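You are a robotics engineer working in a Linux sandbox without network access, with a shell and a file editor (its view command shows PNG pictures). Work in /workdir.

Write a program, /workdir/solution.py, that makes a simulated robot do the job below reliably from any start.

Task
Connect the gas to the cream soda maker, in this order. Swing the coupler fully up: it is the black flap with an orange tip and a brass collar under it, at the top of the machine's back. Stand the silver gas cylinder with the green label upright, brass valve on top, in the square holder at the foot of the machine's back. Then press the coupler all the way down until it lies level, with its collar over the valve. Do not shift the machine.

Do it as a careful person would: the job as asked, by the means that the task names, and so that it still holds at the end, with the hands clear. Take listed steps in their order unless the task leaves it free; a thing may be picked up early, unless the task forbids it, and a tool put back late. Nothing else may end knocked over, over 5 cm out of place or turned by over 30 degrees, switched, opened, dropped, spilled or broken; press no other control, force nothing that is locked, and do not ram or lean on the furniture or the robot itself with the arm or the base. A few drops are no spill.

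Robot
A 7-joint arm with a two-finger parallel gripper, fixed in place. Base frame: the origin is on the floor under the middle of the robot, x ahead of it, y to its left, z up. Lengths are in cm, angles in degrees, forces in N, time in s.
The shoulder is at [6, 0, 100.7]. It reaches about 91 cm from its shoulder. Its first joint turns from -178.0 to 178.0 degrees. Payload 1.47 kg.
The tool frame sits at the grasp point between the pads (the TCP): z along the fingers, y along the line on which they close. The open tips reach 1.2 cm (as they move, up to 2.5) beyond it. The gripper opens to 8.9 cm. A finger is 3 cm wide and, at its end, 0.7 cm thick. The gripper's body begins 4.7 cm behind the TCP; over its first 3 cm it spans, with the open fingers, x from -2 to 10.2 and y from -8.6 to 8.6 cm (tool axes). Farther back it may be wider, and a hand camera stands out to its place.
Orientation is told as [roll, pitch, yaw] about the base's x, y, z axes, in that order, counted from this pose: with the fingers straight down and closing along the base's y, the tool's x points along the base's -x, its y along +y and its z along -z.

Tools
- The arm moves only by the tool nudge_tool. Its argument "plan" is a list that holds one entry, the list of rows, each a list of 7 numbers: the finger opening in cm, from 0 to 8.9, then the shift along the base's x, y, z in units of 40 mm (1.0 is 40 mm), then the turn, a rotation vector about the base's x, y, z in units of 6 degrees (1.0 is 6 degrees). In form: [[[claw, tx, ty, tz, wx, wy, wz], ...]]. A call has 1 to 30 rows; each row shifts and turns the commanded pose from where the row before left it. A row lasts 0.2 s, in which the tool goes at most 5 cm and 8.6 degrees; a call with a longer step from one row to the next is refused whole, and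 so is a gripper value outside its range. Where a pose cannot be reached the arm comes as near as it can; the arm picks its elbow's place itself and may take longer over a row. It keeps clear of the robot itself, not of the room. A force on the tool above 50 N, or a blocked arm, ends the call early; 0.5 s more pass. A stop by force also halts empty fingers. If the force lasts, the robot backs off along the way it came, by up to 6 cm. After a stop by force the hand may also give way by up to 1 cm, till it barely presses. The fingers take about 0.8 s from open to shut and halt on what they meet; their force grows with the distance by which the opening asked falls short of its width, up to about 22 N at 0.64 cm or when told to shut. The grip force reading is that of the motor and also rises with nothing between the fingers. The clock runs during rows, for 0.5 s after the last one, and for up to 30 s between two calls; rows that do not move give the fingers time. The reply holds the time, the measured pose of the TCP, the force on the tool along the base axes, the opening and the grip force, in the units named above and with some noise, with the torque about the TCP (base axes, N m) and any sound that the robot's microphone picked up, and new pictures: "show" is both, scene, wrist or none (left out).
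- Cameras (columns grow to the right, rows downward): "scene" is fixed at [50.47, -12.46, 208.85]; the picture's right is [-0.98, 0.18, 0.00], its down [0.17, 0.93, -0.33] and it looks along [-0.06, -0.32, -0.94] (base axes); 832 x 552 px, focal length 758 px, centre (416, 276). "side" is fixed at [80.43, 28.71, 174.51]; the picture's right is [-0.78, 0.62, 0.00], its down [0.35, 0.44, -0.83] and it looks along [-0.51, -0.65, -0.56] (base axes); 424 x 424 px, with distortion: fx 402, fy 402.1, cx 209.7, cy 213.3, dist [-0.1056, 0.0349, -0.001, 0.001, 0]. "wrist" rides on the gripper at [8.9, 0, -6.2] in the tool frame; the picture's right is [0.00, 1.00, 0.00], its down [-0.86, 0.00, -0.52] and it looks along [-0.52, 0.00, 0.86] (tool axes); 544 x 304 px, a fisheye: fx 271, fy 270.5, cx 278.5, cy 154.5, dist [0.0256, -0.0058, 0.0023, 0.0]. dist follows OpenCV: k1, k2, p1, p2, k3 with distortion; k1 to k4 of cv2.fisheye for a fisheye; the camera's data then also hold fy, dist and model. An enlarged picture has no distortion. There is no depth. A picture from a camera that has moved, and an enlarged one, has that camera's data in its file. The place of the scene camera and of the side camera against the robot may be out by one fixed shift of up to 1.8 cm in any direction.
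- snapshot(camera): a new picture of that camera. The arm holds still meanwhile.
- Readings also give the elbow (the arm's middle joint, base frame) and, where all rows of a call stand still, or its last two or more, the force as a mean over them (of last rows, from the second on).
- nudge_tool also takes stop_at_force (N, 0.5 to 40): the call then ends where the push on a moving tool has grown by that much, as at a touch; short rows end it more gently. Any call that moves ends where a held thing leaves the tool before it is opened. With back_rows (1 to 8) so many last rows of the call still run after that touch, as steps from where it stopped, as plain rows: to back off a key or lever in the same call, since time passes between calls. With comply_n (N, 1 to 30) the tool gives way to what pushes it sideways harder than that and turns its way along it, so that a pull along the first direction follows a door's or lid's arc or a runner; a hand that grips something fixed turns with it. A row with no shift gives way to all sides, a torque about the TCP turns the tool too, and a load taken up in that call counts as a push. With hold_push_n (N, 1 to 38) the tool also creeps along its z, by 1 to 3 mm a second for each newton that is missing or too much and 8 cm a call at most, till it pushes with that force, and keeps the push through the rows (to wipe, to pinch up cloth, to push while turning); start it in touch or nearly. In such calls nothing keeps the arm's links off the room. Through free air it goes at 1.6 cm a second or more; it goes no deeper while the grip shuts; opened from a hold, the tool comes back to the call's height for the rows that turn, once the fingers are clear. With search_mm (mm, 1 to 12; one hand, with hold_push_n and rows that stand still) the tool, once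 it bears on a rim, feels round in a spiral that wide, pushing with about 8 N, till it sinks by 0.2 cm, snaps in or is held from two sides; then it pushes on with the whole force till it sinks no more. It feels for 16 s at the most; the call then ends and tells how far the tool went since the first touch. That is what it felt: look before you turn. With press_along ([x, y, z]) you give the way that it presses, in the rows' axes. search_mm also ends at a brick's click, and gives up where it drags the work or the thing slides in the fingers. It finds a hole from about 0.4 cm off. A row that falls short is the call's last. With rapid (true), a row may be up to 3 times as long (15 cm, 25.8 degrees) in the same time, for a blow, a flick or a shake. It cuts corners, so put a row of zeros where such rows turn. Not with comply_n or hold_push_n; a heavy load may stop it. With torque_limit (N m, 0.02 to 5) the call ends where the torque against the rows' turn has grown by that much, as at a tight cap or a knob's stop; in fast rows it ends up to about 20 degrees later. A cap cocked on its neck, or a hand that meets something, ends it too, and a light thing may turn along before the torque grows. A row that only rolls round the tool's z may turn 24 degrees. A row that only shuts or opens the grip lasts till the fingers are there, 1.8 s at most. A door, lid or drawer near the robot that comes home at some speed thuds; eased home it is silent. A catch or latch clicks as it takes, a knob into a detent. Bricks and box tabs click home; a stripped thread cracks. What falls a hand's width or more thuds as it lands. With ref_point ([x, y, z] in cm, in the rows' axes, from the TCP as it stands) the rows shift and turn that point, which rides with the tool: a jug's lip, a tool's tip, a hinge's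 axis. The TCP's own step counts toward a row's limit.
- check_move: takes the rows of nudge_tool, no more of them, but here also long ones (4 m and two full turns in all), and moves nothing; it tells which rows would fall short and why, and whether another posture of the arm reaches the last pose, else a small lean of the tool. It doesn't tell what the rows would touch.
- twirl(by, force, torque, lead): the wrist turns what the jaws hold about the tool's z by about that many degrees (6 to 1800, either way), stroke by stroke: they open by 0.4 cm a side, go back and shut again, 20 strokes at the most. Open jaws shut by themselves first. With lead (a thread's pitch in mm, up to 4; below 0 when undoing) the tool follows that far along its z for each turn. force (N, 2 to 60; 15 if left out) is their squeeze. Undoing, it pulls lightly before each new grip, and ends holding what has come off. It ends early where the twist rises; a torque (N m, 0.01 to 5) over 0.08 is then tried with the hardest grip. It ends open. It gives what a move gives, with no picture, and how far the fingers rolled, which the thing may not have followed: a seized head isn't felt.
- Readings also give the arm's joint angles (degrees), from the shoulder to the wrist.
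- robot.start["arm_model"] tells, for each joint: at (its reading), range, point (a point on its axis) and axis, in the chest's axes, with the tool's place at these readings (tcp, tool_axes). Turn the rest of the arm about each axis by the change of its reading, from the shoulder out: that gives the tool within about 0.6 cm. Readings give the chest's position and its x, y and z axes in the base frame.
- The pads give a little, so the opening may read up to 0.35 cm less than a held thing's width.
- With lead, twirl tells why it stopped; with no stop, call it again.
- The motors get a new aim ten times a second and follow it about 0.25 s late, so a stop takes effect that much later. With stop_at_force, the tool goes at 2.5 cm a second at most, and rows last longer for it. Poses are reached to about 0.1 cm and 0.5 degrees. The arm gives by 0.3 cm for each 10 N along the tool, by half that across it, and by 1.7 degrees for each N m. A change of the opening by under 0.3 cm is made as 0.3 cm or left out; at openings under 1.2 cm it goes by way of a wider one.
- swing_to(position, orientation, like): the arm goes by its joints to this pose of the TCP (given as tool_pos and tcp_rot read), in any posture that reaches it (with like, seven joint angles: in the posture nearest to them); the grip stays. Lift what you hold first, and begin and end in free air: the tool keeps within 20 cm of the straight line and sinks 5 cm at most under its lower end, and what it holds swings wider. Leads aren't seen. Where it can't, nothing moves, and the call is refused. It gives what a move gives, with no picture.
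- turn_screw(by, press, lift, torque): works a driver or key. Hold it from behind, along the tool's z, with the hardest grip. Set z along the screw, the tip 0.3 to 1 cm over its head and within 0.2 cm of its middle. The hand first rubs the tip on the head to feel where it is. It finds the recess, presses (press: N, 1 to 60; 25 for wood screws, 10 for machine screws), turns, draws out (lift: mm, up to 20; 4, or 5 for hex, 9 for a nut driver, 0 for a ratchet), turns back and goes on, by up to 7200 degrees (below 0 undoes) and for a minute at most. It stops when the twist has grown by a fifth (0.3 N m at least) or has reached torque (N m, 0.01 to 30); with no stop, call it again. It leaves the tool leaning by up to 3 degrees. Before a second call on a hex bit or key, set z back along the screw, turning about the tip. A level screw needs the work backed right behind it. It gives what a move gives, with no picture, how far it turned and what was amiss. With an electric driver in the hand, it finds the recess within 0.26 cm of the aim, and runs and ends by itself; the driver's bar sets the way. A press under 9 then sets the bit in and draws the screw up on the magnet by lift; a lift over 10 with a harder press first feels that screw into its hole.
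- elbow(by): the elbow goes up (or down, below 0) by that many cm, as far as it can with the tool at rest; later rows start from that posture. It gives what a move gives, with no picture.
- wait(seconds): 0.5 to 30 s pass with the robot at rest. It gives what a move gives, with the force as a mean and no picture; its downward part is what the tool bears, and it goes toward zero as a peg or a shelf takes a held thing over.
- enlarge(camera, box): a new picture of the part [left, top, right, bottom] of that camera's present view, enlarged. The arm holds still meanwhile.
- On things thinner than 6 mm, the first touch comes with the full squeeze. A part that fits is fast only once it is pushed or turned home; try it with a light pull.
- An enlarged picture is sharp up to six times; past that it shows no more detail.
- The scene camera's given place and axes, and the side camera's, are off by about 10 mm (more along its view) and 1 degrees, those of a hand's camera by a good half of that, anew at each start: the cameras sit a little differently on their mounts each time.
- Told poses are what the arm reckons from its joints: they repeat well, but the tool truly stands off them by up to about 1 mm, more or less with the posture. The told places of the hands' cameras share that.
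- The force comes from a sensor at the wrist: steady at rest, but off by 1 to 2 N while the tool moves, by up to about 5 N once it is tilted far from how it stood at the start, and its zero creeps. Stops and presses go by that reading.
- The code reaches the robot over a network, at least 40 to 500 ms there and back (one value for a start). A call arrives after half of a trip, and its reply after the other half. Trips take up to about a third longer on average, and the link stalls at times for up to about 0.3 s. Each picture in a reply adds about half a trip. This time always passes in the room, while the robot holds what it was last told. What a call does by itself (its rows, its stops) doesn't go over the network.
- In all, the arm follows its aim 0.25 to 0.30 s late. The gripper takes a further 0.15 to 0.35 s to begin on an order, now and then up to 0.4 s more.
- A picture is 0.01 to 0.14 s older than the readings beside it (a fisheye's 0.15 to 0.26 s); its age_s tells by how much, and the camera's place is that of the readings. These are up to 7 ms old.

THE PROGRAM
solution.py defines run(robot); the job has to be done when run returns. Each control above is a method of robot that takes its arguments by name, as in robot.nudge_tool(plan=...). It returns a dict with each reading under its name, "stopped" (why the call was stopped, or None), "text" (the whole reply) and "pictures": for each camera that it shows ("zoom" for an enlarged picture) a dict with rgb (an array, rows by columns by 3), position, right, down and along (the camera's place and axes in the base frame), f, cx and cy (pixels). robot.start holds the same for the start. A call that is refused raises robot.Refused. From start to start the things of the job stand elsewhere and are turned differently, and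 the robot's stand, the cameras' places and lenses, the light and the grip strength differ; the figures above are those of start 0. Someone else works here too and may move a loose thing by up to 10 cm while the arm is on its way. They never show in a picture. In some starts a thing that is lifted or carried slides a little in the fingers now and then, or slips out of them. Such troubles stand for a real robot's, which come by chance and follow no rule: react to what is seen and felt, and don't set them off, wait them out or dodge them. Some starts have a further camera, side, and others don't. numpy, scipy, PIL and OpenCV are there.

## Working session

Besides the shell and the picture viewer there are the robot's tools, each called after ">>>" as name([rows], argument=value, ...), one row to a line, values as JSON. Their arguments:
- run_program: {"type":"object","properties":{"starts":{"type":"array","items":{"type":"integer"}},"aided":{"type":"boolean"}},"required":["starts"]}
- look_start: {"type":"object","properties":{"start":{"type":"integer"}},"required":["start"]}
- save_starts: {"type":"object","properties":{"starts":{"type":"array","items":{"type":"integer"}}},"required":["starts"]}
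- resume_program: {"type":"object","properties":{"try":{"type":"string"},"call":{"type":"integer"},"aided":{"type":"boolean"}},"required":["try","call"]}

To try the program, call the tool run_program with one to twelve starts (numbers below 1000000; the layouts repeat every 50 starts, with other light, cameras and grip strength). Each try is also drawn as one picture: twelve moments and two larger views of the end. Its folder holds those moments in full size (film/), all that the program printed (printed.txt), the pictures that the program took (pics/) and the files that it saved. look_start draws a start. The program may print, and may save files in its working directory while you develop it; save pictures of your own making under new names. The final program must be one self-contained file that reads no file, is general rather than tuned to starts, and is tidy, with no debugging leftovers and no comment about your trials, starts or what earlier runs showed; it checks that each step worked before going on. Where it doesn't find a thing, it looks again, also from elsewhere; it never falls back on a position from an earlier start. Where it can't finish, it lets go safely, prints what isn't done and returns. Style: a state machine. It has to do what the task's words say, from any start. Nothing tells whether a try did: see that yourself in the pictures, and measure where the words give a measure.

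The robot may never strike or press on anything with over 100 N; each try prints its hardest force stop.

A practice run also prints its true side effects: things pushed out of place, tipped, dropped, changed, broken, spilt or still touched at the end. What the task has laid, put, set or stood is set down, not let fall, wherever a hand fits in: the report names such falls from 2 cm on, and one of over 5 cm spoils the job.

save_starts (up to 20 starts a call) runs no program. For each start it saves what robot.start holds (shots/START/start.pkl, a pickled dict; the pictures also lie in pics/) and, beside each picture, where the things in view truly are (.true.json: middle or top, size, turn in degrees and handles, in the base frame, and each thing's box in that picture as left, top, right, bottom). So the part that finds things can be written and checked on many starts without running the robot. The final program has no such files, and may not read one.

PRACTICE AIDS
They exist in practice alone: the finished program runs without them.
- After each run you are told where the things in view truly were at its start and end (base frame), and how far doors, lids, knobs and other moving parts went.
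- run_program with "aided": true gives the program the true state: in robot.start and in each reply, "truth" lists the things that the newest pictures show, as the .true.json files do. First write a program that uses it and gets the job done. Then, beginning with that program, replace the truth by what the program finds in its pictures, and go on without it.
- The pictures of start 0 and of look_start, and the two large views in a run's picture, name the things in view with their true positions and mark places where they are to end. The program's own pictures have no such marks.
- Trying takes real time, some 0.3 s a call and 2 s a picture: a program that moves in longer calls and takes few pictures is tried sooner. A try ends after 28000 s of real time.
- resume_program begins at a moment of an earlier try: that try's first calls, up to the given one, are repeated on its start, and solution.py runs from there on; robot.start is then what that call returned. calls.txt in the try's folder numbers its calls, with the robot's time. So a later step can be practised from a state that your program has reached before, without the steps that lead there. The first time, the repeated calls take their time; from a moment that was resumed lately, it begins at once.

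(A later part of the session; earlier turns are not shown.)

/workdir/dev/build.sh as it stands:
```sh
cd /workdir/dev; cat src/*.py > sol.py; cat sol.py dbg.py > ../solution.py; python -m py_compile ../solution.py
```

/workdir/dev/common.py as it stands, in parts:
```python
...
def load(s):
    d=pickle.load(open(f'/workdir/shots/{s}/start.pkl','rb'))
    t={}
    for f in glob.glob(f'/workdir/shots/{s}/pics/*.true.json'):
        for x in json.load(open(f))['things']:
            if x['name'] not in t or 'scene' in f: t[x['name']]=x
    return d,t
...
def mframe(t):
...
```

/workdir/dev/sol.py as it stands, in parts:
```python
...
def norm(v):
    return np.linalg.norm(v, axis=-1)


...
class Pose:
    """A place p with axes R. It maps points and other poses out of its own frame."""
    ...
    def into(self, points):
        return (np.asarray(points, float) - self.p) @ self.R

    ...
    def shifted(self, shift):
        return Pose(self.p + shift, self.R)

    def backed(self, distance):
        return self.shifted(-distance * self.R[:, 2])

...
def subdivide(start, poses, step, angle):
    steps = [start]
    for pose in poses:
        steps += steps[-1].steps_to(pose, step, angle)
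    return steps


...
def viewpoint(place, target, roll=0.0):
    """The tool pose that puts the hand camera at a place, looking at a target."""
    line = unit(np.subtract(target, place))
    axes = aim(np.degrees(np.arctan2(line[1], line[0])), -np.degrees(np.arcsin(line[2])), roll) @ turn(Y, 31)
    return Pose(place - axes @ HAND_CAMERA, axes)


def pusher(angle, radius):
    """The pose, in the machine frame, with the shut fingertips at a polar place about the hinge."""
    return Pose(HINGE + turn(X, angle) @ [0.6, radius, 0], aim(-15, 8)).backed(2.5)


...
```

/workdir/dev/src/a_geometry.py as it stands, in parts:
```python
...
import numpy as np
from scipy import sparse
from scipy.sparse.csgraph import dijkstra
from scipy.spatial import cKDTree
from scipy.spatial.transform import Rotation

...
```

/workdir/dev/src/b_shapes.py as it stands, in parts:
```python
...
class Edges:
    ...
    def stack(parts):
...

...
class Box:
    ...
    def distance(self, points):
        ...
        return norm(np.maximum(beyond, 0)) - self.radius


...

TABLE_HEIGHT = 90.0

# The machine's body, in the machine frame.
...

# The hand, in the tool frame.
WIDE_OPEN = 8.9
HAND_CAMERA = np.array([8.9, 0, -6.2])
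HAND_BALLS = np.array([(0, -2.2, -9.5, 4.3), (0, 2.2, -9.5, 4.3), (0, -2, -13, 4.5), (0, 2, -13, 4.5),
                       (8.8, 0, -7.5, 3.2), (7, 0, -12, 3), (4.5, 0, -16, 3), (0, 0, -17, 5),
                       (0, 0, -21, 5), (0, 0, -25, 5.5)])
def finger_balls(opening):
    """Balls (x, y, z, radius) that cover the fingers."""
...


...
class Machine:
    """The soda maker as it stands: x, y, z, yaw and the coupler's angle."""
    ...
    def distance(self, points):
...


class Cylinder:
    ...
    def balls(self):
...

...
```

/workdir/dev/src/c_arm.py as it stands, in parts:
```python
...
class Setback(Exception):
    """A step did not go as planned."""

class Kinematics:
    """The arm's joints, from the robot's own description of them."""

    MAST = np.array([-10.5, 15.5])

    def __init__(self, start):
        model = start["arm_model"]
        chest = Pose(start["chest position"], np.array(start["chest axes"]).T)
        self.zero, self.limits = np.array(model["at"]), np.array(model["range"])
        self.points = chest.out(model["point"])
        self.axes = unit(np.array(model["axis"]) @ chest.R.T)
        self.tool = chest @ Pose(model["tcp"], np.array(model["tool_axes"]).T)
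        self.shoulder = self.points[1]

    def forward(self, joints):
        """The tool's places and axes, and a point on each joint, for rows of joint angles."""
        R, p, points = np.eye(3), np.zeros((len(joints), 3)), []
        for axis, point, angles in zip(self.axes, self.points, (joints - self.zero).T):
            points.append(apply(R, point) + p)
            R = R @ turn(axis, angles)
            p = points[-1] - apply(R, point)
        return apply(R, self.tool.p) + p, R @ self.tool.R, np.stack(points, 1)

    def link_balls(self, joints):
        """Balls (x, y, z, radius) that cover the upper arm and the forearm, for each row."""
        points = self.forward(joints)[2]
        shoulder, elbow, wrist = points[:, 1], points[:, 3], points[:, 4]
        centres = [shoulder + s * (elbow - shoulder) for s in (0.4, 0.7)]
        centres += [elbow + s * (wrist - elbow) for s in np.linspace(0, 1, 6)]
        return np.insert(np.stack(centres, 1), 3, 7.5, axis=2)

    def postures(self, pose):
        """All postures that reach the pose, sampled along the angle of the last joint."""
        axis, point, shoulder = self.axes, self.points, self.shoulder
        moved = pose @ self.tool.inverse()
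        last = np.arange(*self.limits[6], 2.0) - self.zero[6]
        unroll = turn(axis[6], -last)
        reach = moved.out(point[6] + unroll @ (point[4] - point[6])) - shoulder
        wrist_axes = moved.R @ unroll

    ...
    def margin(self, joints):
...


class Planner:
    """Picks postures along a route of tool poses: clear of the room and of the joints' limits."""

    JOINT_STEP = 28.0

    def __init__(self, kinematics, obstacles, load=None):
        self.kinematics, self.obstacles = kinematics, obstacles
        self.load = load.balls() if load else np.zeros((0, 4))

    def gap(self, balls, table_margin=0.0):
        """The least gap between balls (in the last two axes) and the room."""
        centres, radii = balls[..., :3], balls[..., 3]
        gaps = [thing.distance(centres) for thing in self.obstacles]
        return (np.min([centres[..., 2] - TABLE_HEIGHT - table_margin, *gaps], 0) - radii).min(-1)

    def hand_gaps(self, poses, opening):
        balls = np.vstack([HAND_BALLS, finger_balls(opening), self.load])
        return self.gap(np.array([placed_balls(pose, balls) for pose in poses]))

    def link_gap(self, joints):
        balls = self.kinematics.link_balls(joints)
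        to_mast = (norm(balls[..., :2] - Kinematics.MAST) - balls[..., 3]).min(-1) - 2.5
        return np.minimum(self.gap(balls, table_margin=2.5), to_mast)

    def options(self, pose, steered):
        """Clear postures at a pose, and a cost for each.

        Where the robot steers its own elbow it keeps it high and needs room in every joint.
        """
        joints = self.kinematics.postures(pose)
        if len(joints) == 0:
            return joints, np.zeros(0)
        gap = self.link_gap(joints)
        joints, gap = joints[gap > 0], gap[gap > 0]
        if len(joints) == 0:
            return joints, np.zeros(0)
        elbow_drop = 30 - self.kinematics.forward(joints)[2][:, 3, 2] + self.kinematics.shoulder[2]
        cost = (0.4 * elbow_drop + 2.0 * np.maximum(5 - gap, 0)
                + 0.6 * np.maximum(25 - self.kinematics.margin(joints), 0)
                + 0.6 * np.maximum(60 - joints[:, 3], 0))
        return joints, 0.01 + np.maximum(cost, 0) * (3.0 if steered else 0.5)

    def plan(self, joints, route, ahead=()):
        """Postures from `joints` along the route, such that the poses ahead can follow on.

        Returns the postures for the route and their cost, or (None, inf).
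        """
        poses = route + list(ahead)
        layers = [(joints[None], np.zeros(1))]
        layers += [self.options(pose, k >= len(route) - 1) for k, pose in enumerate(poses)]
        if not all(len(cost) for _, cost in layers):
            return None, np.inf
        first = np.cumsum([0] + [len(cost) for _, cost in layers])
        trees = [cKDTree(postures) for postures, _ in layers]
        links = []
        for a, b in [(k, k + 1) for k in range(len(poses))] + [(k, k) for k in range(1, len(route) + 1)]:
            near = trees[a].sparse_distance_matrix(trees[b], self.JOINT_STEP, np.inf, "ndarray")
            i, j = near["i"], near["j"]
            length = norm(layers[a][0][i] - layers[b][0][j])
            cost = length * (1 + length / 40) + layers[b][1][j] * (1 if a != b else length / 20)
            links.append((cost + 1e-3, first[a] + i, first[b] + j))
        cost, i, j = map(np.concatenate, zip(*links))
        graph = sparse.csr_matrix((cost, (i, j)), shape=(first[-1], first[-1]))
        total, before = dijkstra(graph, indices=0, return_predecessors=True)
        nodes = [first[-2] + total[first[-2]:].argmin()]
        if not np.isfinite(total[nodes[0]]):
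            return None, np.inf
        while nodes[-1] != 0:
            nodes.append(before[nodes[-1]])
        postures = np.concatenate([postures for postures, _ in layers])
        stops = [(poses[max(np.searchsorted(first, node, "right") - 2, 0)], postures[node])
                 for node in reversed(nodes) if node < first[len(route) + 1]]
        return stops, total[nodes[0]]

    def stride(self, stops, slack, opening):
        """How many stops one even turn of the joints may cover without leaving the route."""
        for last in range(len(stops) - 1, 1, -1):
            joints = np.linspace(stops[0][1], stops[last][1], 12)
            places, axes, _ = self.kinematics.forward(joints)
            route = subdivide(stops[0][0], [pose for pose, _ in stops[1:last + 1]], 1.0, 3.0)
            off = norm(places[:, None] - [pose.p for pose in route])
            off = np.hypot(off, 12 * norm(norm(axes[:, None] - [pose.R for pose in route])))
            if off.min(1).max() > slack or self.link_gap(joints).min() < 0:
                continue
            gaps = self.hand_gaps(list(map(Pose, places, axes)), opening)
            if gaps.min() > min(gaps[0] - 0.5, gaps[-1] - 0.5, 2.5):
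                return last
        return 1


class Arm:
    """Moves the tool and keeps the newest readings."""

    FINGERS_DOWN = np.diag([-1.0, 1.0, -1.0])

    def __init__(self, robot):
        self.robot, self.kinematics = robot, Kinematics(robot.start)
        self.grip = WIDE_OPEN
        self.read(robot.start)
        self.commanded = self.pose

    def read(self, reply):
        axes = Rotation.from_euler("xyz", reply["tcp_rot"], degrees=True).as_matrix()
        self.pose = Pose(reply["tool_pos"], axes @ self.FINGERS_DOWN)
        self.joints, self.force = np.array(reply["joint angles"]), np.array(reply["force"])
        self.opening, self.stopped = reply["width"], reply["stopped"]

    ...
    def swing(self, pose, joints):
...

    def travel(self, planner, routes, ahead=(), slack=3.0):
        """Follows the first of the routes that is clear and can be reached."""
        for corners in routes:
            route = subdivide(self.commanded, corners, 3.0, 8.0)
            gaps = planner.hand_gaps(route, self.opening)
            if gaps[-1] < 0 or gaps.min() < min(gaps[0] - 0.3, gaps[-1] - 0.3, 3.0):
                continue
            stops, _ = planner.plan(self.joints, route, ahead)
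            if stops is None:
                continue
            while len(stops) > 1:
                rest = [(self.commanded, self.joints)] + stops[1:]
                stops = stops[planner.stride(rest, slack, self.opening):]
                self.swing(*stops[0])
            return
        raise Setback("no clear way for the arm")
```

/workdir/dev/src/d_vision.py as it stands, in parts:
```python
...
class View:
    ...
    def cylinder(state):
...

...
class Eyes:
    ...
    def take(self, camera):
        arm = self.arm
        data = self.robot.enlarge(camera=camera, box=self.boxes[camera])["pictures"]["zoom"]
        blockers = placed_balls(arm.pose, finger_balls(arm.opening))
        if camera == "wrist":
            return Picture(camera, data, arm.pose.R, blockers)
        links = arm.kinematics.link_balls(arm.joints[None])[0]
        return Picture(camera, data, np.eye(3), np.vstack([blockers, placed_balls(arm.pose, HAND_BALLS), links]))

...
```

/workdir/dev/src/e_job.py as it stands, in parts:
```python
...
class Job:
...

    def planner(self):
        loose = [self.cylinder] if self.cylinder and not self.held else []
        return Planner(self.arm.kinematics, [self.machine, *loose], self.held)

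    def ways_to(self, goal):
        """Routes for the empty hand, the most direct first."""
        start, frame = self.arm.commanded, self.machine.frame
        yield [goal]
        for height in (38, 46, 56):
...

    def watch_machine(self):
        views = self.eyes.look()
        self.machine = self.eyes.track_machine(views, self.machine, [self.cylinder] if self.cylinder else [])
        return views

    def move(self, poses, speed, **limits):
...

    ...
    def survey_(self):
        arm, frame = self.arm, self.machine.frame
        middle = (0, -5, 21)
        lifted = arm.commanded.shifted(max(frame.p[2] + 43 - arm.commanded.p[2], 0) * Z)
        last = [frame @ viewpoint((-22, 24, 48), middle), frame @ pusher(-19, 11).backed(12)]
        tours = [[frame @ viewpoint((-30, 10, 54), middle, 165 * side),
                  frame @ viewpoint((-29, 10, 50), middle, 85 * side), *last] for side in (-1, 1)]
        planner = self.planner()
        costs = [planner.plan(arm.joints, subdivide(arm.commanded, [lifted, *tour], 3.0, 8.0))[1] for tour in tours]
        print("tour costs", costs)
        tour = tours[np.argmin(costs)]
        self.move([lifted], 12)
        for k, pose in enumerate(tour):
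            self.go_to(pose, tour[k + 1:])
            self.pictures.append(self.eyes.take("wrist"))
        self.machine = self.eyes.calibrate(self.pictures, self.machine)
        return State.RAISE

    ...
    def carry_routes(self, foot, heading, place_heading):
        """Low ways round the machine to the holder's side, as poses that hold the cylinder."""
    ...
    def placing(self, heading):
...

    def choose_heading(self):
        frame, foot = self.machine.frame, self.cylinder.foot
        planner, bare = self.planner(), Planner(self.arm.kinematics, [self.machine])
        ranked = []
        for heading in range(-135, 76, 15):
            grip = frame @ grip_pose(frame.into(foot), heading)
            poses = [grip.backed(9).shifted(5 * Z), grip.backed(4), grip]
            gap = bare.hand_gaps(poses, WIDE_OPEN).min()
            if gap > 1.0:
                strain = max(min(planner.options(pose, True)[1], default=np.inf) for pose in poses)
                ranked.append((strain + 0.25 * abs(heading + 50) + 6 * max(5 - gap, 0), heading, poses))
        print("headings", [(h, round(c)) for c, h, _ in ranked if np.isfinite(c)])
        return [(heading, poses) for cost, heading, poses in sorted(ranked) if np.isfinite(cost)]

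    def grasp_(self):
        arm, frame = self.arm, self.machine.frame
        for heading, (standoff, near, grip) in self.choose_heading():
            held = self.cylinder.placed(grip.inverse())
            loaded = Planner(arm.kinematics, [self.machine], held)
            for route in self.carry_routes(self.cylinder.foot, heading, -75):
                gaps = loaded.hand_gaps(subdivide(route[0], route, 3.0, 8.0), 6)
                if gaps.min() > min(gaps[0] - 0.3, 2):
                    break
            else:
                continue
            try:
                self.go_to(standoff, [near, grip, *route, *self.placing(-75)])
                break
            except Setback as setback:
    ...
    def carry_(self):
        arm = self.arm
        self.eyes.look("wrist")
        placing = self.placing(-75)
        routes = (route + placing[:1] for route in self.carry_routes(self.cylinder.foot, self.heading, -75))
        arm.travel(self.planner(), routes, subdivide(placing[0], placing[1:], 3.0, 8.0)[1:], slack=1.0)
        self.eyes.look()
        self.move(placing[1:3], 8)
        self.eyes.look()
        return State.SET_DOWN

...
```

```bash
cd /workdir/dev; python - <<'E'
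p='src/c_arm.py'; s=open(p).read()
s=s.replace('''        gaps = [thing.distance(centres) for thing in self.obstacles]
        return (np.min([centres[..., 2] - TABLE_HEIGHT - table_margin, *gaps], 0) - radii).min(-1)
''','''        gaps = [thing.distance(centres) for thing in self.obstacles]
        gaps += [centres[..., 2] - TABLE_HEIGHT - table_margin, norm(centres[..., :2] - MAST) - MAST_RADIUS]
        return (np.min(gaps, 0) - radii).min(-1)
''')
s=s.replace('''        balls = self.kinematics.link_balls(joints)
        to_mast = (norm(balls[..., :2] - Kinematics.MAST) - balls[..., 3]).min(-1) - 2.5
        return np.minimum(self.gap(balls, table_margin=2.5), to_mast)
''','''        return self.gap(self.kinematics.link_balls(joints), table_margin=2.5)
''')
s=s.replace('''    MAST = np.array([-10.5, 15.5])

''','')
open(p,'w').write(s)
p='src/b_shapes.py'; s=open(p).read()
s=s.replace('''TABLE_HEIGHT = 90.0
''','''# The work cell, in the base frame.
TABLE_HEIGHT = 90.0
MAST, MAST_RADIUS = np.array([-10.5, 15.5]), 2.5
''')
open(p,'w').write(s)
E
sh build.sh; cat > k3.py <<'E'
from common import load,mframe
from sol import *
np.set_printoptions(precision=0,suppress=True,linewidth=200)
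middle=(0,-5,21)
for st in range(30):
  d,t=load(st); K=Kinematics(d); o,M,yaw=mframe(t); m=Machine([*o,yaw,-3]); frame=m.frame
  pl=Planner(K,[m]); s=Pose(d['tool_pos'],Arm.FINGERS_DOWN)
  out=[]
  for a,b,c in(((-30,10,54),(-27,10,52),(-17,20,52)),((-28,4,54),(-26,-4,52),(-15,18,54)),((-26,0,54),(-20,16,54),(-25,-12,52))):
   for side in(-1,1):
    tour=[frame @ viewpoint(a, middle, 165 * side),frame @ viewpoint(b, middle, 85 * side), frame@viewpoint(c,middle),frame @ pusher(-19, 11).backed(11)]
    route=subdivide(s,[s.shifted([0,0,10]),*tour],3,8)
    out.append(pl.plan(np.array(d['joint angles']),route)[1])
  print(st,yaw,frame.into(K.shoulder),frame.into([*MAST,90]),np.array(d['joint angles']),np.array(out),flush=True)
E
python k3.py
```

```text
0 -25.0 [-65.  10.  11.] [-86.  17.   0.] [  53.  -33.  -18.  100.  -10.  112. -146.] [inf inf inf inf inf inf]
1 -25.0 [-62.   4.  11.] [-83.  11.   0.] [  50.  -38.  -26.   99.  -18.  115. -159.] [inf inf inf inf inf inf]
2 -25.0 [-57.  18.  11.] [-78.  25.   0.] [  52.  -35.  -21.  100.  -13.  112. -151.] [inf inf inf inf inf inf]
3 20.0 [-55.  18.  11.] [-65.  38.   0.] [-89. -50.  33.  97.  30. 124. 131.] [inf inf inf inf inf inf]
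4 65.0 [-58.  15.  11.] [-51.  36.   0.] [  60.  -36.  -24.  100.  -15.  114. -146.] [inf inf inf inf inf inf]
5 65.0 [-61.  21.  11.] [-54.  43.   0.] [  44.  -34.  -20.  100.  -12.  112. -157.] [inf inf inf inf inf inf]
6 20.0 [-60.  20.  11.] [-70.  40.   0.] [-90. -50.  33.  97.  30. 124. 130.] [inf inf inf inf inf inf]
7 -25.0 [-58.  29.  11.] [-80.  36.   0.] [  44.  -35.  -22.  100.  -13.  113. -160.] [inf inf inf inf inf inf]
8 20.0 [-51.  28.  11.] [-62.  48.   0.] [  82.  -22.  -48.   85.  -17.  109. -149.] [inf inf inf inf inf inf]
9 -25.0 [-61.  20.  11.] [-83.  27.   0.] [  66.  -39.  -27.   99.  -18.  115. -144.] [inf inf inf inf inf inf]
10 -25.0 [-62.   4.  11.] [-83.  11.   0.] [  49.  -38.  -26.  100.  -18.  115. -160.] [inf inf inf inf inf inf]
11 65.0 [-55.  24.  11.] [-47.  46.   0.] [-87. -52.  33.  97.  32. 126. 134.] [inf inf inf inf inf inf]
12 20.0 [-58.  25.  11.] [-68.  45.   0.] [-82. -44.  31.  98.  24. 119. 134.] [inf inf inf inf inf inf]
13 110.0 [-58.  13.  11.] [-38.  23.   0.] [  62.  -34.  -20.  100.  -12.  112. -138.] [inf inf inf inf inf inf]
14 20.0 [-65.   6.  11.] [-75.  26.   0.] [  72.  -42.  -30.   99.  -22.  118. -142.] [inf inf inf inf inf inf]
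15 110.0 [-62.  30.  11.] [-42.  41.   0.] [  68.  -38.  -26.  100.  -17.  114. -140.] [inf inf inf inf inf inf]
16 110.0 [-69.  27.  11.] [-48.  38.   0.] [  71.  -38.  -26.  100.  -17.  114. -137.] [inf inf inf inf inf inf]
17 110.0 [-62.  30.  11.] [-42.  41.   0.] [  68.  -38.  -26.  100.  -17.  114. -140.] [inf inf inf inf inf inf]
18 -25.0 [-58.  29.  11.] [-80.  36.   0.] [  56.  -38.  -26.  100.  -18.  114. -152.] [inf inf inf inf inf inf]
19 -25.0 [-48.  42.  11.] [-70.  49.   0.] [  74.  -50.  -33.   97.  -30.  124. -146.] [inf inf inf inf inf inf]
20 110.0 [-56.  33.  11.] [-36.  44.   0.] [  62.  -38.  -26.  100.  -17.  114. -147.] [inf inf inf inf inf inf]
21 65.0 [-61.   5.  11.] [-54.  27.   0.] [  54.  -34.  -19.  100.  -11.  112. -145.] [inf inf inf inf inf inf]
22 65.0 [-53.  13.  11.] [-46.  35.   0.] [  67.  -39.  -27.   99.  -18.  115. -143.] [893.  inf  inf  inf  inf  inf]
23 20.0 [-55.  18.  11.] [-65.  38.   0.] [-90. -50.  33.  97.  30. 124. 130.] [inf inf inf inf inf inf]
24 -25.0 [-55.  23.  11.] [-77.  30.   0.] [  44.  -34.  -20.  100.  -12.  112. -157.] [inf inf inf inf inf inf]
25 65.0 [-61.   5.  11.] [-54.  27.   0.] [  55.  -34.  -19.  100.  -11.  112. -145.] [inf inf inf inf inf inf]
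26 -25.0 [-58.  13.  11.] [-80.  20.   0.] [  52.  -34.  -19.  100.  -11.  112. -148.] [inf inf inf inf inf inf]
27 20 [-61.  15.  11.] [-71.  35.   0.] [-88. -51.  33.  97.  31. 125. 132.] [inf inf inf inf inf inf]
28 -25.0 [-58.  29.  11.] [-80.  36.   0.] [  57.  -38.  -26.  100.  -17.  114. -152.] [inf inf inf inf inf inf]
29 20.0 [-58.   9.  11.] [-69.  29.   0.] [  72.  -42.  -30.   99.  -22.  118. -142.] [inf inf inf inf inf inf]
```

```bash
cd /workdir/dev; cat > k3.py <<'E'
from common import load,mframe
from sol import *
np.set_printoptions(precision=0,suppress=True,linewidth=200)
middle=(0,-5,21)
for st in range(30):
  d,t=load(st); K=Kinematics(d); o,M,yaw=mframe(t); m=Machine([*o,yaw,-3]); frame=m.frame
  pl=Planner(K,[m]); s=Pose(d['tool_pos'],Arm.FINGERS_DOWN)
  out=[]
  for a,b,c in(((-33,10,44),(-28,10,48),(-17,20,52)),((-33,4,44),(-28,-4,48),(-15,18,54)),((-32,0,44),(-22,16,48),(-25,-12,52))):
   for side in(-1,1):
    tour=[frame @ viewpoint(a, middle, 165 * side),frame @ viewpoint(b, middle, 85 * side), frame@viewpoint(c,middle),frame @ pusher(-19, 11).backed(11)]
    route=subdivide(s,[s.shifted([0,0,7]),*tour],3,8)
    out.append(pl.plan(np.array(d['joint angles']),route)[1])
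  print(st,yaw,frame.into(s.p),np.array(out),flush=True)
E
python k3.py
```

```text
0 -25.0 [-46.  29.  33.] [755.  inf 835.  inf 571.  inf]
1 -25.0 [-37.  13.  33.] [786.  inf 874.  inf 584.  inf]
2 -25.0 [-35.  34.  33.] [750.  inf 807.  inf 655.  inf]
3 20.0 [-30.   7.  33.] [ inf 535.  inf 538.  inf 903.]
4 65.0 [-42.  -6.  33.] [719.  inf 830.  inf 556.  inf]
5 65.0 [-48.  -2.  33.] [726.  inf 863.  inf 629.  inf]
6 20.0 [-36.   8.  33.] [ inf 537.  inf 514.  inf 874.]
7 -25.0 [-34.  41.  33.] [793.  inf 962.  inf 704.  inf]
8 20.0 [-14.  24.  33.] [773.  inf 881.  inf 686.  inf]
9 -25.0 [-40.  35.  33.] [740.  inf 844.  inf 591.  inf]
10 -25.0 [-37.  13.  33.] [787.  inf 875.  inf 625.  inf]
11 65.0 [-43.   0.  33.] [ inf 536.  inf 537.  inf 920.]
12 20.0 [-35.  11.  33.] [ inf 477.  inf 479.  inf 875.]
13 110.0 [-56. -14.  33.] [ inf  inf  inf  inf 674.  inf]
14 20.0 [-39.  -1.  33.] [803.  inf 964.  inf 536.  inf]
15 110.0 [-64.   4.  33.] [inf inf inf inf inf inf]
16 110.0 [-69.   1.  33.] [inf inf inf inf inf inf]
17 110.0 [-64.   4.  33.] [inf inf inf inf inf inf]
18 -25.0 [-34.  42.  33.] [779.  inf 947.  inf 687.  inf]
19 -25.0 [-22.  48.  33.] [908.  inf  inf  inf  inf  inf]
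20 110.0 [-61.   7.  33.] [777.  inf  inf  inf  inf  inf]
21 65.0 [-43. -14.  33.] [ inf  inf  inf  inf 554.  inf]
22 65.0 [-37.  -8.  33.] [830.  inf 805.  inf 543.  inf]
23 20.0 [-31.   6.  33.] [ inf 533.  inf 536.  inf 902.]
24 -25.0 [-32.  36.  33.] [786.  inf 841.  inf 662.  inf]
25 65.0 [-43. -14.  33.] [ inf  inf  inf  inf 553.  inf]
26 -25.0 [-38.  31.  33.] [750.  inf 816.  inf 633.  inf]
27 20 [-36.   5.  33.] [ inf 530.  inf 562.  inf 853.]
28 -25.0 [-35.  42.  33.] [775.  inf 946.  inf 686.  inf]
29 20.0 [-32.   2.  33.] [710.  inf 795.  inf 526.  inf]
```

```bash
cd /workdir/dev; python - <<'E'
p='src/c_arm.py'; s=open(p).read()
a=s.index("class Planner:"); b=s.index("class Arm:")
s=s[:a]+'''class Planner:
    """Picks postures that keep clear of the room, of the robot itself and of the joints' limits."""

    JOINT_STEP, SWING = 36.0, 55.0

    def __init__(self, kinematics, obstacles, opening, load=None):
        self.kinematics, self.obstacles = kinematics, obstacles
        self.hand = np.vstack([HAND_BALLS, finger_balls(opening), *([load.balls()] if load else [])])

    def gap(self, centres, radii, table_margin=0.0):
        """The least gap between each row of balls and the room."""
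        gaps = [thing.distance(centres) for thing in self.obstacles]
        gaps += [centres[..., 2] - TABLE_HEIGHT - table_margin, norm(centres[..., :2] - MAST) - MAST_RADIUS]
        return (np.min(gaps, 0) - radii).min(-1)

    def hand_gaps(self, poses):
        return self.gap(np.array([pose.out(self.hand[:, :3]) for pose in poses]), self.hand[:, 3])

    def clearances(self, joints):
        """For each posture: the hand's gap, the arm's gap and the hand's height over the table."""
        places, axes, points = self.kinematics.forward(joints)
        hand, radii = places[:, None] + self.hand[:, :3] @ np.swapaxes(axes, 1, 2), self.hand[:, 3]
        links = link_centres(points)
        trunk = np.concatenate([points[:, 1:2], points[:, 1:2] - 12 * Z, links[:, :3]], 1)
        to_self = (norm(hand[:, :, None] - trunk[:, None]).min(2) - radii).min(1) - LINK_RADIUS - 2
        return np.column_stack([self.gap(hand, radii), np.minimum(self.gap(links, LINK_RADIUS, 2.5), to_self),
                                (hand[..., 2] - radii).min(1) - TABLE_HEIGHT])

    def options(self, pose):
        """Clear postures at a pose, and a cost that favours a high elbow and room in every joint."""
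        joints = self.kinematics.postures(pose)
        if len(joints) == 0:
            return joints, np.zeros(0)
        points = self.kinematics.forward(joints)[2]
        gap = self.gap(link_centres(points), LINK_RADIUS, 2.5)
        elbow_drop = np.maximum(30 - points[:, 3, 2] + points[:, 1, 2], 0)
        cost = (0.5 * elbow_drop + 3.0 * np.maximum(5 - gap, 0) + np.maximum(50 - joints[:, 3], 0)
                + np.maximum(25 - self.kinematics.margin(joints), 0))
        return joints[gap > 0], cost[gap > 0]

    def chains(self, poses, start=None):
        """Chains of postures through the poses, one from each first posture, and their costs."""
        joints, total = self.options(poses[-1])
        chains = joints[:, None]
        for k in reversed(range(len(poses) - 1)):
            joints, cost = (start[None], 0) if k == 0 and start is not None else self.options(poses[k])
            if len(chains) == 0 or len(joints) == 0:
                return np.zeros((0, len(poses), 7)), np.zeros(0)
            step = cdist(joints, chains[:, 0])
            through = np.where(step < self.JOINT_STEP, step * (1 + step / 40), np.inf) + total
            total = cost + through.min(1)
            chains = np.concatenate([joints[:, None], chains[through.argmin(1)]], 1)[np.isfinite(total)]
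            total = total[np.isfinite(total)]
        return chains, total

    def is_clear(self, corners):
        """Whether even turns of the joints from corner to corner keep about as clear as the ends."""
        joints = np.vstack([np.linspace(a, b, 3 + int(norm(b - a) / 5)) for a, b in zip(corners, corners[1:])])
        if self.kinematics.margin(joints[1:]).min() < 0:
            return False
        room = self.clearances(joints)
        needed = np.min([room[0], room[-1], (4.0, 2.0, 22.0)], 0) - (0.5, 0.5, 2.0)
        places = self.kinematics.forward(joints)[0]
        detour = cdist(places, np.linspace(places[0], places[-1], 20)).min(1).max()
        return bool((room >= needed).all()) and detour < 25

    def free_way(self, start, poses, chance):
        """Postures that lead from `start` to the first pose, such that the other poses can follow."""
        chains, cost = self.chains(poses)
        cost = cost + 0.7 * norm(chains[:, 0] - start)
        goals = []
        for k in np.argsort(cost):
            if len(goals) < 8 and all(norm(chains[k, 0] - goal) > 30 for goal in goals):
                goals.append(chains[k, 0])
        for goal in goals:
            for spread in np.linspace(0, 45, 120):
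                vias = np.linspace(start, goal, 4)[1:3] + chance.normal(0, spread, 7)
                corners = [start, *vias + chance.normal(0, spread / 3, (2, 7)), goal] if spread else [start, goal]
                if self.is_clear(corners):
                    return [joints for a, b in zip(corners, corners[1:])
                            for joints in np.linspace(a, b, 2 + int(np.abs(b - a).max() / self.SWING))[1:]]
        return None

    def stride(self, poses, chain, slack):
        """How many of the poses one even turn of the joints may cover without leaving their line."""
        for last in range(len(poses) - 1, 1, -1):
            places, axes, _ = self.kinematics.forward(np.linspace(chain[0], chain[last], 12))
            line = subdivide(poses[0], poses[1:last + 1], 0.5, 1.5)
            off = np.hypot(cdist(places, [pose.p for pose in line]),
                           12 * cdist(axes.reshape(-1, 9), [pose.R.ravel() for pose in line]))
            if off.min(1).max() < slack and self.is_clear([chain[0], chain[last]]):
                return last
        return 1


'''+s[b:]
s=s[:s.index("    def travel(self")]+'''    def travel(self, planner, goal, ahead=()):
        """Swings to a pose by any clear way, into a posture from which the poses ahead can follow."""
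        way = planner.free_way(self.joints, subdivide(goal, ahead, 3.0, 8.0), self.chance)
        if way is None:
            raise Setback("there is no clear way for the arm")
        places, axes, _ = self.kinematics.forward(np.array(way))
        for pose, joints in zip([*map(Pose, places[:-1], axes[:-1]), goal], way):
            self.swing(pose, joints)

    def follow(self, planner, corners, ahead=()):
        """Swings along straight lines between poses; False, and no move, if they are out of reach."""
        poses = [self.commanded] * 2 + subdivide(self.commanded, corners, 3.0, 8.0)
        chains, _ = planner.chains(poses + subdivide(poses[-1], ahead, 3.0, 8.0)[1:], self.joints)
        if len(chains) == 0:
            return False
        chain = chains[0]
        while len(poses) > 1:
            count = planner.stride(poses, [self.joints, *chain[1:]], 1.0)
            poses, chain = poses[count:], chain[count:]
            self.swing(poses[0], chain[0])
        return True


'''
a=s.index("    def link_balls(self"); b=s.index("    def postures(self")
s=s[:a]+s[b:]
s=s.replace('''class Kinematics:''','''def link_centres(points):
    """The middles of balls that cover the upper arm and the forearm, from points on the joints."""
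    shoulder, elbow, wrist = points[:, 1], points[:, 3], points[:, 4]
    centres = [shoulder + share * (elbow - shoulder) for share in (0.4, 0.7)]
    return np.stack(centres + [elbow + share * (wrist - elbow) for share in np.linspace(0, 1, 6)], 1)


class Kinematics:''')
s=s.replace('''        self.grip = WIDE_OPEN
''','''        self.grip, self.chance = WIDE_OPEN, np.random.default_rng(0)
''')
open(p,'w').write(s)
p='src/a_geometry.py'; s=open(p).read()
s=s.replace('''from scipy import sparse
from scipy.sparse.csgraph import dijkstra
from scipy.spatial import cKDTree
''','''from scipy.spatial.distance import cdist
''')
open(p,'w').write(s)
p='src/b_shapes.py'; s=open(p).read()
s=s.replace('''# The hand, in the tool frame.
''','''# The arm, and the hand in the tool frame.
LINK_RADIUS = 7.5
''')
open(p,'w').write(s)
p='src/d_vision.py'; s=open(p).read()
s=s.replace('''        links = arm.kinematics.link_balls(arm.joints[None])[0]
''','''        links = np.insert(link_centres(arm.kinematics.forward(arm.joints[None])[2])[0], 3, LINK_RADIUS, 1)
''')
open(p,'w').write(s)

p='src/e_job.py'; s=open(p).read()
a=s.index("    def planner(self"); b=s.index("    def watch_machine")
s=s[:a]+'''    def planner(self):
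        loose = [self.cylinder] if self.cylinder and not self.held else []
        return Planner(self.arm.kinematics, [self.machine, *loose], self.arm.opening, self.held)

    def go_to(self, goal, ahead=()):
        self.arm.travel(self.planner(), goal, ahead)

'''+s[b:]
a=s.index("        lifted = arm.commanded"); b=s.index("        self.machine = self.eyes.calibrate")
s=s[:a]+'''        self.move([arm.commanded.shifted(max(frame.p[2] + 40 - arm.commanded.p[2], 0) * Z)], 12)
        for places, rolls in ((((-33, 8, 44), (-32, -4, 44)), (165, -165)),
                              (((-22, 16, 48), (-27, 0, 48)), (85, -85)),
                              (((-25, -12, 52), (-16, 19, 52)), (0,))):
            poses = [frame @ viewpoint(place, middle, roll) for place in places for roll in rolls]
            planner = self.planner()
            costs = [min(4 * cost + norm(joints - arm.joints), default=np.inf) for joints, cost in map(planner.options, poses)]
            for k in np.argsort(costs):
                try:
                    self.go_to(poses[k])
                    break
                except Setback as setback:
                    print(setback)
            self.pictures.append(self.eyes.take("wrist"))
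        self.go_to(frame @ pusher(-19, 11).backed(12), [frame @ pusher(angle, 11) for angle in range(-19, 105, 20)])
        self.pictures.append(self.eyes.take("wrist"))
'''+s[b:]
s=s.replace("Planner(self.arm.kinematics, [self.machine])","Planner(self.arm.kinematics, [self.machine], WIDE_OPEN)")
s=s.replace("bare.hand_gaps(poses, WIDE_OPEN)","bare.hand_gaps(poses)").replace("planner.options(pose, True)","planner.options(pose)")
s=s.replace("Planner(arm.kinematics, [self.machine], held)","Planner(arm.kinematics, [self.machine], 6, held)")
s=s.replace("loaded.hand_gaps(subdivide(route[0], route, 3.0, 8.0), 6)","loaded.hand_gaps(subdivide(route[0], route, 3.0, 8.0))")
s=s.replace('''        routes = (route + placing[:1] for route in self.carry_routes(self.cylinder.foot, self.heading, -75))
        arm.travel(self.planner(), routes, subdivide(placing[0], placing[1:], 3.0, 8.0)[1:], slack=1.0)
''','''        planner = self.planner()
        for route in self.carry_routes(self.cylinder.foot, self.heading, -75):
            gaps = planner.hand_gaps(subdivide(route[0], route, 3.0, 8.0))
            if gaps.min() > min(gaps[0] - 0.3, 2) and arm.follow(planner, route + placing[:1], placing[1:]):
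                break
        else:
            raise Setback("no way to carry")
''')
s=s.replace("0.25 * abs(heading + 50) + 6 * max(5 - gap, 0)","0.1 * abs(heading + 50) + 3 * max(5 - gap, 0)")
open(p,'w').write(s)
E
sh build.sh
```

```text
(no output)
```

>>> run_program(starts=[22], aided=true)

```text
start 22: the program ran to its end; ended at 95 s after 66 calls; force stops 0; side effects: soda coupler is still touched; picture: runs/014_start22/film.png
truly, at the start (base frame, cm): gas cylinder coupler middle [41.1, 42.4, 124.2], turned to -3.0 degrees (shut -3.0, open 110.0); spare gas cylinder middle [39.2, 11.8, 105.0], turned 171.0 degrees; gas cylinder bay top [40.4, 42.7, 92.0], turned 65.0 degrees; soda maker gas button middle [51.6, 37.5, 125.4], slid to -0.0 (shut 0.0, open 0.4); soda maker clamp middle [52.2, 37.2, 117.7], slid to 0.02 (shut 0.0, open 3.8); soda maker middle [46.6, 39.8, 107.5], turned 65.0 degrees
truly, at the end (base frame, cm): gas cylinder coupler middle [46.9, 39.7, 131.5], turned to 110.0 degrees (shut -3.0, open 110.0); spare gas cylinder middle [40.2, 42.7, 107.0], turned -159.0 degrees; soda maker gas button middle [51.6, 37.5, 125.4], slid to -0.0 (shut 0.0, open 0.4); soda maker clamp middle [52.2, 37.2, 117.6], slid to 0.03 (shut 0.0, open 3.8); soda maker middle [46.6, 39.8, 107.5], turned 65.0 degrees
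truly, parts that move: gas cylinder coupler turns from -3 (shut) to 110 (open) degrees: -3 at the start, -3 to 110 on the way, 110 at the end; soda maker gas button slides from 0 (shut) to 4 (open) mm: -0 at the start, -0 to -0 on the way, -0 at the end; soda maker clamp slides from 0 (shut) to 38 (open) mm: 0.2 at the start, 0.2 to 0.3 on the way, 0.3 at the end
== inspect_
   #56 pic 26 scene true cyl [ 0.14 -0.08 16.88] tilt 0 in hand [-6.76 -0.17 13.49]
   #57 pic 27 wrist true cyl [ 0.14 -0.08 16.88] tilt 0 in hand [-6.76 -0.17 13.49]
   #58 pic 28 side true cyl [ 0.14 -0.08 16.88] tilt 0 in hand [-6.76 -0.17 13.49]
      fit fit_cylinder.scene [-0.06  0.  ] err [0.01 0.01] shares [0.86 0.64 0.8 ]
      cyl [39.95 42.62 92.12] [-0.04  0.11  2.  ] colours [0.86 1.   0.81]
   -> State.PRESS machine [ 40.07  42.61  90.12  65.26 109.49] cyl (array([40.07, 42.61, 92.12]), array([0., 0., 2.])) cpu 0.1
== press_
   #59 nudge t=82.1 [-2.93 10.75 26.93] [ 45   4  48 106 -74  97 112] F [-0.6 -2.  -0.4] T [ 0.07 -0.08  0.3 ] w 0.0 rows 1  
   #60 swing t=84.2 [ 1.12  5.5  51.74] [ 34 -18  30 104 -94  44 119] F [-0.4 -1.4  1. ] T [-0.1   0.14  0.17] w 0.0 off-like 1  
   #61 swing t=86.1 [-2.04  0.09 53.22] [  25  -22   12  103 -101   -5  113] F [-0.1 -0.3  1.4] T [-0.16  0.15  0.04] w 0.0 off-like 3  
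   #62 swing t=88.0 [-13.28  -8.79  45.98] [   6  -22    1  104 -108  -46  109] F [0.4 0.1 1.9] T [-0.23  0.17  0.03] w 0.0 off-like 1  
   #63 pic 29 scene true cyl [ 0.14 -0.08 16.88] tilt 0 in hand [-27.33 -11.85  14.68]
   #64 pic 30 wrist true cyl [ 0.14 -0.08 16.88] tilt 0 in hand [-27.33 -11.85  14.68]
   #65 pic 31 side true cyl [ 0.14 -0.08 16.88] tilt 0 in hand [-27.33 -11.85  14.68]
      fit Eyes.track_machine.body [40.08 42.6  65.32] err [0.02 0.02 0.12] shares [0.92 0.44 0.86]
      fit Eyes.track_machine.coupler [109.88] err [0.15] shares [0.75 0.48 0.8 ]
   #66 nudge t=94.8 [ -3.7  -11.38  44.69] [   8   -8   10   93 -109  -35  110] F [-0.4 -2.2  2.2] T [-0.18  0.14  0.1 ] w 0.0 rows 12 stopped in row 12: the force on the tool changed by as much as was asked; the commanded pose now lies on the row's line, as far along as the tool got 
Traceback (most recent call last):
  File "solution.py", line 1223, in run
    try: job.run()
         ~~~~~~~^^
  File "solution.py", line 998, in run
    state = getattr(self, state.name.lower() + "_")()
  File "solution.py", line 1208, in g
    r = f(self)
  File "solution.py", line 1166, in press_
    self.move(arc[:1], 5, stop_at_force=6)
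    ~~~~~~~~~^^^^^^^^^^^^^^^^^^^^^^^^^^^^^
  File "solution.py", line 1016, in move
    raise Setback(f"the hand was held up: {self.arm.stopped}")
<run_path>.Setback: the hand was held up: stopped in row 12: the force on the tool changed by as much as was asked; the commanded pose now lies on the row's line, as far along as the tool got
```

```bash
cd /workdir; cut -c1-260 runs/014_start22/printed.txt | grep -v " pic " | head -150; ls runs/014_start22
```

```text
== locate_
      fit Eyes.find_machine.scene [42.41 43.41 88.88 65.62  0.79 -0.09  0.01] err [0.24 0.36 0.15 0.99 0.06] shares [0.92]
      fit fit_cylinder.scene [ 0.05 -0.06] err [0.02 0.02] shares [0.71]
      cyl [41.3  11.48 90.  ] [-29.54 -12.17   0.  ] colours [1.]
   -> State.SURVEY machine [42.41 43.41 90.   65.62 -3.  ] cyl (array([41.3 , 11.48, 90.  ]), array([-29.54, -12.17,   0.  ])) cpu 0.7
== survey_
   #3 nudge t=2.7 [-38.99  -6.35  39.96] [  69  -28  -29   78  -16  126 -147] F [-0.2  0.  -0.3] T [ 0.   -0.02  0.  ] w 8.88 rows 3  
   #4 swing t=4.3 [-23.49   3.07  42.18] [  90  -39  -22   95  -17   93 -150] F [0.4 0.2 1. ] T [-0.09  0.08  0.02] w 8.88 off-like 2  
   #6 swing t=6.7 [-21.17  -5.63  40.78] [  52  -28  -32  102   38   83 -131] F [0.1 1.5 2.2] T [-0.4  -0.02  0.01] w 8.88 off-like 28  
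   #8 swing t=9.0 [-22.19 -11.22  41.61] [ 39 -30 -30 112  54  72 -79] F [0.4 1.3 1.8] T [-0.32  0.05  0.02] w 8.88 off-like 1  
   #10 swing t=11.2 [-13.76  -4.03  34.84] [ 44 -39  -8 134  43  30 -49] F [0.1 0.2 1.6] T [-0.22  0.11  0.  ] w 8.88 off-like 0  
   #11 swing t=12.9 [-13.29   7.68  34.11] [ 50 -47  17 152  54 -12 -40] F [0.1 0.3 1.7] T [-0.21  0.16 -0.02] w 8.88 off-like 23  
      fit Eyes.calibrate.scene [40.06 42.62 90.12 65.3  -2.98 -2.36 -0.69  1.22  0.79 -0.08 -0.32  0.68 -0.03 -1.37 -0.19 -0.39 -0.17 -1.58 -0.99  0.89 -0.31  0.12  0.26] err [0.02 0.04 0.03 0.09 0.15] shares [0.92 0.91 0.89 0.94 0.88 0.84]
   -> State.RAISE machine [40.06 42.62 90.12 65.3  -2.98] cyl (array([41.3 , 11.48, 90.  ]), array([-27.78, -14.14,  -0.12])) cpu 1.4
== raise_
   #13 nudge t=16.2 [-11.6    5.76  34.  ] [ 50 -47  17 152  54 -11 -40] F [0.3 0.5 1.9] T [-0.23  0.18 -0.02] w 0.0 rows 1  
   #14 swing t=17.5 [-13.32   7.52  34.19] [ 44 -54  22 156  44  -7 -26] F [0.3 0.2 1.7] T [-0.21  0.17  0.01] w 0.0 off-like 1  
   #15 nudge t=23.0 [-1.79  4.43 32.5 ] [ 54 -22  11 142  33 -25 -24] F [0.2 0.1 1.7] T [-0.22  0.16  0.01] w 0.0 rows 12  
   #16 nudge t=29.8 [-1.83 -2.14 46.7 ] [ 38 -24  13 119  38   3 -33] F [0.  0.  2.2] T [-0.25  0.2  -0.01] w 0.0 rows 30  
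   #17 nudge t=32.3 [-1.84 -7.56 47.09] [ 44 -20   3 114  46   5 -45] F [0.2 0.4 2. ] T [-0.25  0.19  0.  ] w 0.0 rows 9  
   #18 nudge t=34.1 [-1.79 -8.47 46.86] [ 46 -19   0 114  48   5 -48] F [0.  0.3 1.8] T [-0.22  0.18 -0.03] w 0.0 rows 5  
   #19 nudge t=36.8 [-15.25  -3.43  49.1 ] [ 36 -46   4 129  41  19 -38] F [0.1 0.3 1.8] T [-0.23  0.18 -0.01] w 0.0 rows 10  
      fit Eyes.track_machine.body [40.07 42.61 65.26] err [0.02 0.02 0.11] shares [0.93 0.61 0.91]
      fit Eyes.track_machine.coupler [109.49] err [0.16] shares [0.7  0.78 0.77]
   -> State.FIND machine [ 40.07  42.61  90.12  65.26 109.49] cyl (array([41.3 , 11.48, 90.  ]), array([-27.76, -14.15,  -0.12])) cpu 0.7
== find_
   #23 nudge t=40.2 [-15.22  -3.44  49.15] [ 36 -46   4 129  41  19 -38] F [0.  0.2 1.8] T [-0.22  0.18 -0.02] w 8.88 rows 1  
      fit fit_cylinder.scene [-0.41 -0.38] err [0.04 0.05] shares [0.5 0.  0.2]
      cyl [-6.81 -0.36 90.12] [-58.64  24.6    0.  ] colours [0.73 0.   0.  ]
      fit fit_cylinder.scene [-0.07 -0.09] err [0.02 0.02] shares [0.36 0.27 0.48]
      cyl [35.46 34.22 90.12] [-9.54  0.67  0.  ] colours [0.   0.55 0.  ]
      fit fit_cylinder.scene [0.17 0.18] err [0.05 0.08] shares [0.   0.   0.78]
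      cyl [39.13 11.55 90.12] [-28.6  -12.15   0.  ] colours [0.   0.   0.86]
   -> State.GRASP machine [ 40.07  42.61  90.12  65.26 109.49] cyl (array([39.13, 11.55, 90.12]), array([-28.6 , -12.15,   0.  ])) cpu 1.0
== grasp_
headings [(-135, 10), (-120, 7), (-105, 6), (-90, 7), (-75, 9), (-60, 20), (-45, 16), (-30, 13), (-15, 8), (0, 7), (15, 7), (30, 8), (45, 10), (60, 13), (75, 17)]
   #27 swing t=44.1 [-12.73   6.09  45.53] [ 39 -47   9 126  22  35  -8] F [0.5 0.4 1.8] T [-0.24  0.16  0.02] w 8.88 off-like 0  
   #28 swing t=45.6 [-14.18  11.02  41.45] [ 42 -47  15 122   3  51  22] F [0.4 0.  1.4] T [-0.14  0.15  0.04] w 8.88 off-like 1  
   #29 swing t=47.6 [-16.88   5.96  29.22] [ 45 -36  23 123 -28  75  72] F [ 0.  -1.2  0. ] T [ 0.12 -0.01  0.13] w 8.88 off-like 0  
   #30 swing t=49.3 [-26.23  -3.41  24.39] [ 49 -28  25 137 -58 100 114] F [-1.3 -2.6 -1.7] T [-0.05 -0.22  0.41] w 8.88 off-like 2  
      fit fit_cylinder.scene [-0.    0.12] err [0.02 0.01] shares [0.62]
      cyl [39.12 11.79 90.12] [-28.39 -12.04   0.  ] colours [1.]
   #32 nudge t=51.9 [-27.35  -7.94  19.58] [ 47 -29  20 145 -62  91 119] F [-0.8 -2.7 -1.6] T [-0.04 -0.19  0.37] w 8.88 rows 7  
      fit fit_cylinder.scene [-0.02  0.02] err [0.01 0.01] shares [0.67]
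      cyl [39.08 11.83 90.12] [-28.36 -11.99   0.  ] colours [1.]
   #34 nudge t=54.0 [-28.27 -11.6   17.04] [ 44 -28  16 150 -67  85 122] F [-1.3 -2.5 -1.4] T [-0.03 -0.18  0.39] w 8.88 rows 5  
   #36 nudge t=56.5 [-28.24 -11.59  17.06] [ 44 -28  16 149 -67  85 121] F [-2.  -3.2 -1.1] T [-0.21 -0.25  0.4 ] w 5.92 rows 1  
   #40 nudge t=58.9 [-28.28 -11.59  19.96] [ 44 -31  16 147 -66  86 116] F [ -0.9  -2.6 -12. ] T [-0.01 -0.18  0.37] w 5.92 rows 3  
   -> State.CARRY machine [ 40.07  42.61  90.12  65.26 109.49] cyl (array([39.08, 11.83, 90.12]), array([-28.36, -11.99,   0.  ])) cpu 0.7
== carry_
   #42 swing t=60.7 [-16.08  -0.28  19.92] [ 60 -24  18 142 -70  80 117] F [ -0.4  -1.9 -10.7] T [ 0.07 -0.02  0.29] w 5.92 off-like 0  
   #43 swing t=61.6 [-14.07   1.6   20.01] [ 61 -23  19 141 -71  78 117] F [ -0.6  -2.2 -10.8] T [ 0.08 -0.04  0.33] w 5.92 off-like 1  
   #44 swing t=63.0 [-13.1    1.56  31.92] [ 42 -30  31 127 -62  74  97] F [ -0.3  -2.  -10.7] T [ 0.08 -0.03  0.3 ] w 5.92 off-like 0  
   #48 nudge t=66.7 [-0.17  0.41 31.89] [ 36   0  41 103 -76  83 102] F [ -0.8  -2.1 -10.9] T [ 0.07 -0.02  0.3 ] w 5.92 rows 10  
   -> State.SET_DOWN machine [ 40.07  42.61  90.12  65.26 109.49] cyl (array([39.08, 11.83, 90.12]), array([-28.36, -11.99,   0.  ])) cpu 0.4
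== set_down_
   #52 nudge t=74.2 [-0.14  0.44 19.06] [ 37   6  41 115 -82  82 119] F [-0.7 -2.  -7.8] T [ 0.05 -0.08  0.35] w 5.92 rows 30 stopped in row 28: the force on the tool changed by as much as was asked; the commanded pose now lies on the row's line, as far along 
   #54 nudge t=76.1 [-0.14  0.44 19.07] [ 37   6  41 115 -82  82 119] F [-0.6 -1.9 -0.5] T [ 0.06 -0.09  0.29] w 7.76 rows 1  
   #55 nudge t=79.0 [-2.93 10.76 26.92] [ 45   4  48 106 -74  97 112] F [-0.5 -2.1 -0.6] T [ 0.07 -0.09  0.31] w 7.76 rows 11  
   -> State.INSPECT machine [ 40.07  42.61  90.12  65.26 109.49] cyl (array([40.07, 42.61, 92.12]), array([0., 0., 2.])) cpu 0.1
== inspect_
      fit fit_cylinder.scene [-0.06  0.  ] err [0.01 0.01] shares [0.86 0.64 0.8 ]
      cyl [39.95 42.62 92.12] [-0.04  0.11  2.  ] colours [0.86 1.   0.81]
   -> State.PRESS machine [ 40.07  42.61  90.12  65.26 109.49] cyl (array([40.07, 42.61, 92.12]), array([0., 0., 2.])) cpu 0.1
== press_
   #59 nudge t=82.1 [-2.93 10.75 26.93] [ 45   4  48 106 -74  97 112] F [-0.6 -2.  -0.4] T [ 0.07 -0.08  0.3 ] w 0.0 rows 1  
   #60 swing t=84.2 [ 1.12  5.5  51.74] [ 34 -18  30 104 -94  44 119] F [-0.4 -1.4  1. ] T [-0.1   0.14  0.17] w 0.0 off-like 1  
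   #61 swing t=86.1 [-2.04  0.09 53.22] [  25  -22   12  103 -101   -5  113] F [-0.1 -0.3  1.4] T [-0.16  0.15  0.04] w 0.0 off-like 3  
   #62 swing t=88.0 [-13.28  -8.79  45.98] [   6  -22    1  104 -108  -46  109] F [0.4 0.1 1.9] T [-0.23  0.17  0.03] w 0.0 off-like 1  
      fit Eyes.track_machine.body [40.08 42.6  65.32] err [0.02 0.02 0.12] shares [0.92 0.44 0.86]
      fit Eyes.track_machine.coupler [109.88] err [0.15] shares [0.75 0.48 0.8 ]
   #66 nudge t=94.8 [ -3.7  -11.38  44.69] [   8   -8   10   93 -109  -35  110] F [-0.4 -2.2  2.2] T [-0.18  0.14  0.1 ] w 0.0 rows 12 stopped in row 12: the force on the tool changed by as much as was asked; the commanded pose now lies on the row's line, as f
Traceback (most recent call last):
  File "solution.py", line 1223, in run
    try: job.run()
         ~~~~~~~^^
  File "solution.py", line 998, in run
    state = getattr(self, state.name.lower() + "_")()
  File "solution.py", line 1208, in g
    r = f(self)
  File "solution.py", line 1166, in press_
    self.move(arc[:1], 5, stop_at_force=6)
    ~~~~~~~~~^^^^^^^^^^^^^^^^^^^^^^^^^^^^^
  File "solution.py", line 1016, in move
    raise Setback(f"the hand was held up: {self.arm.stopped}")
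<run_path>.Setback: the hand was held up: stopped in row 12: the force on the tool changed by as much as was asked; the commanded pose now lies on the row's line, as far along as the tool got

calls.txt
film
film.png
log.pkl
pics
printed.txt
solution.py
```

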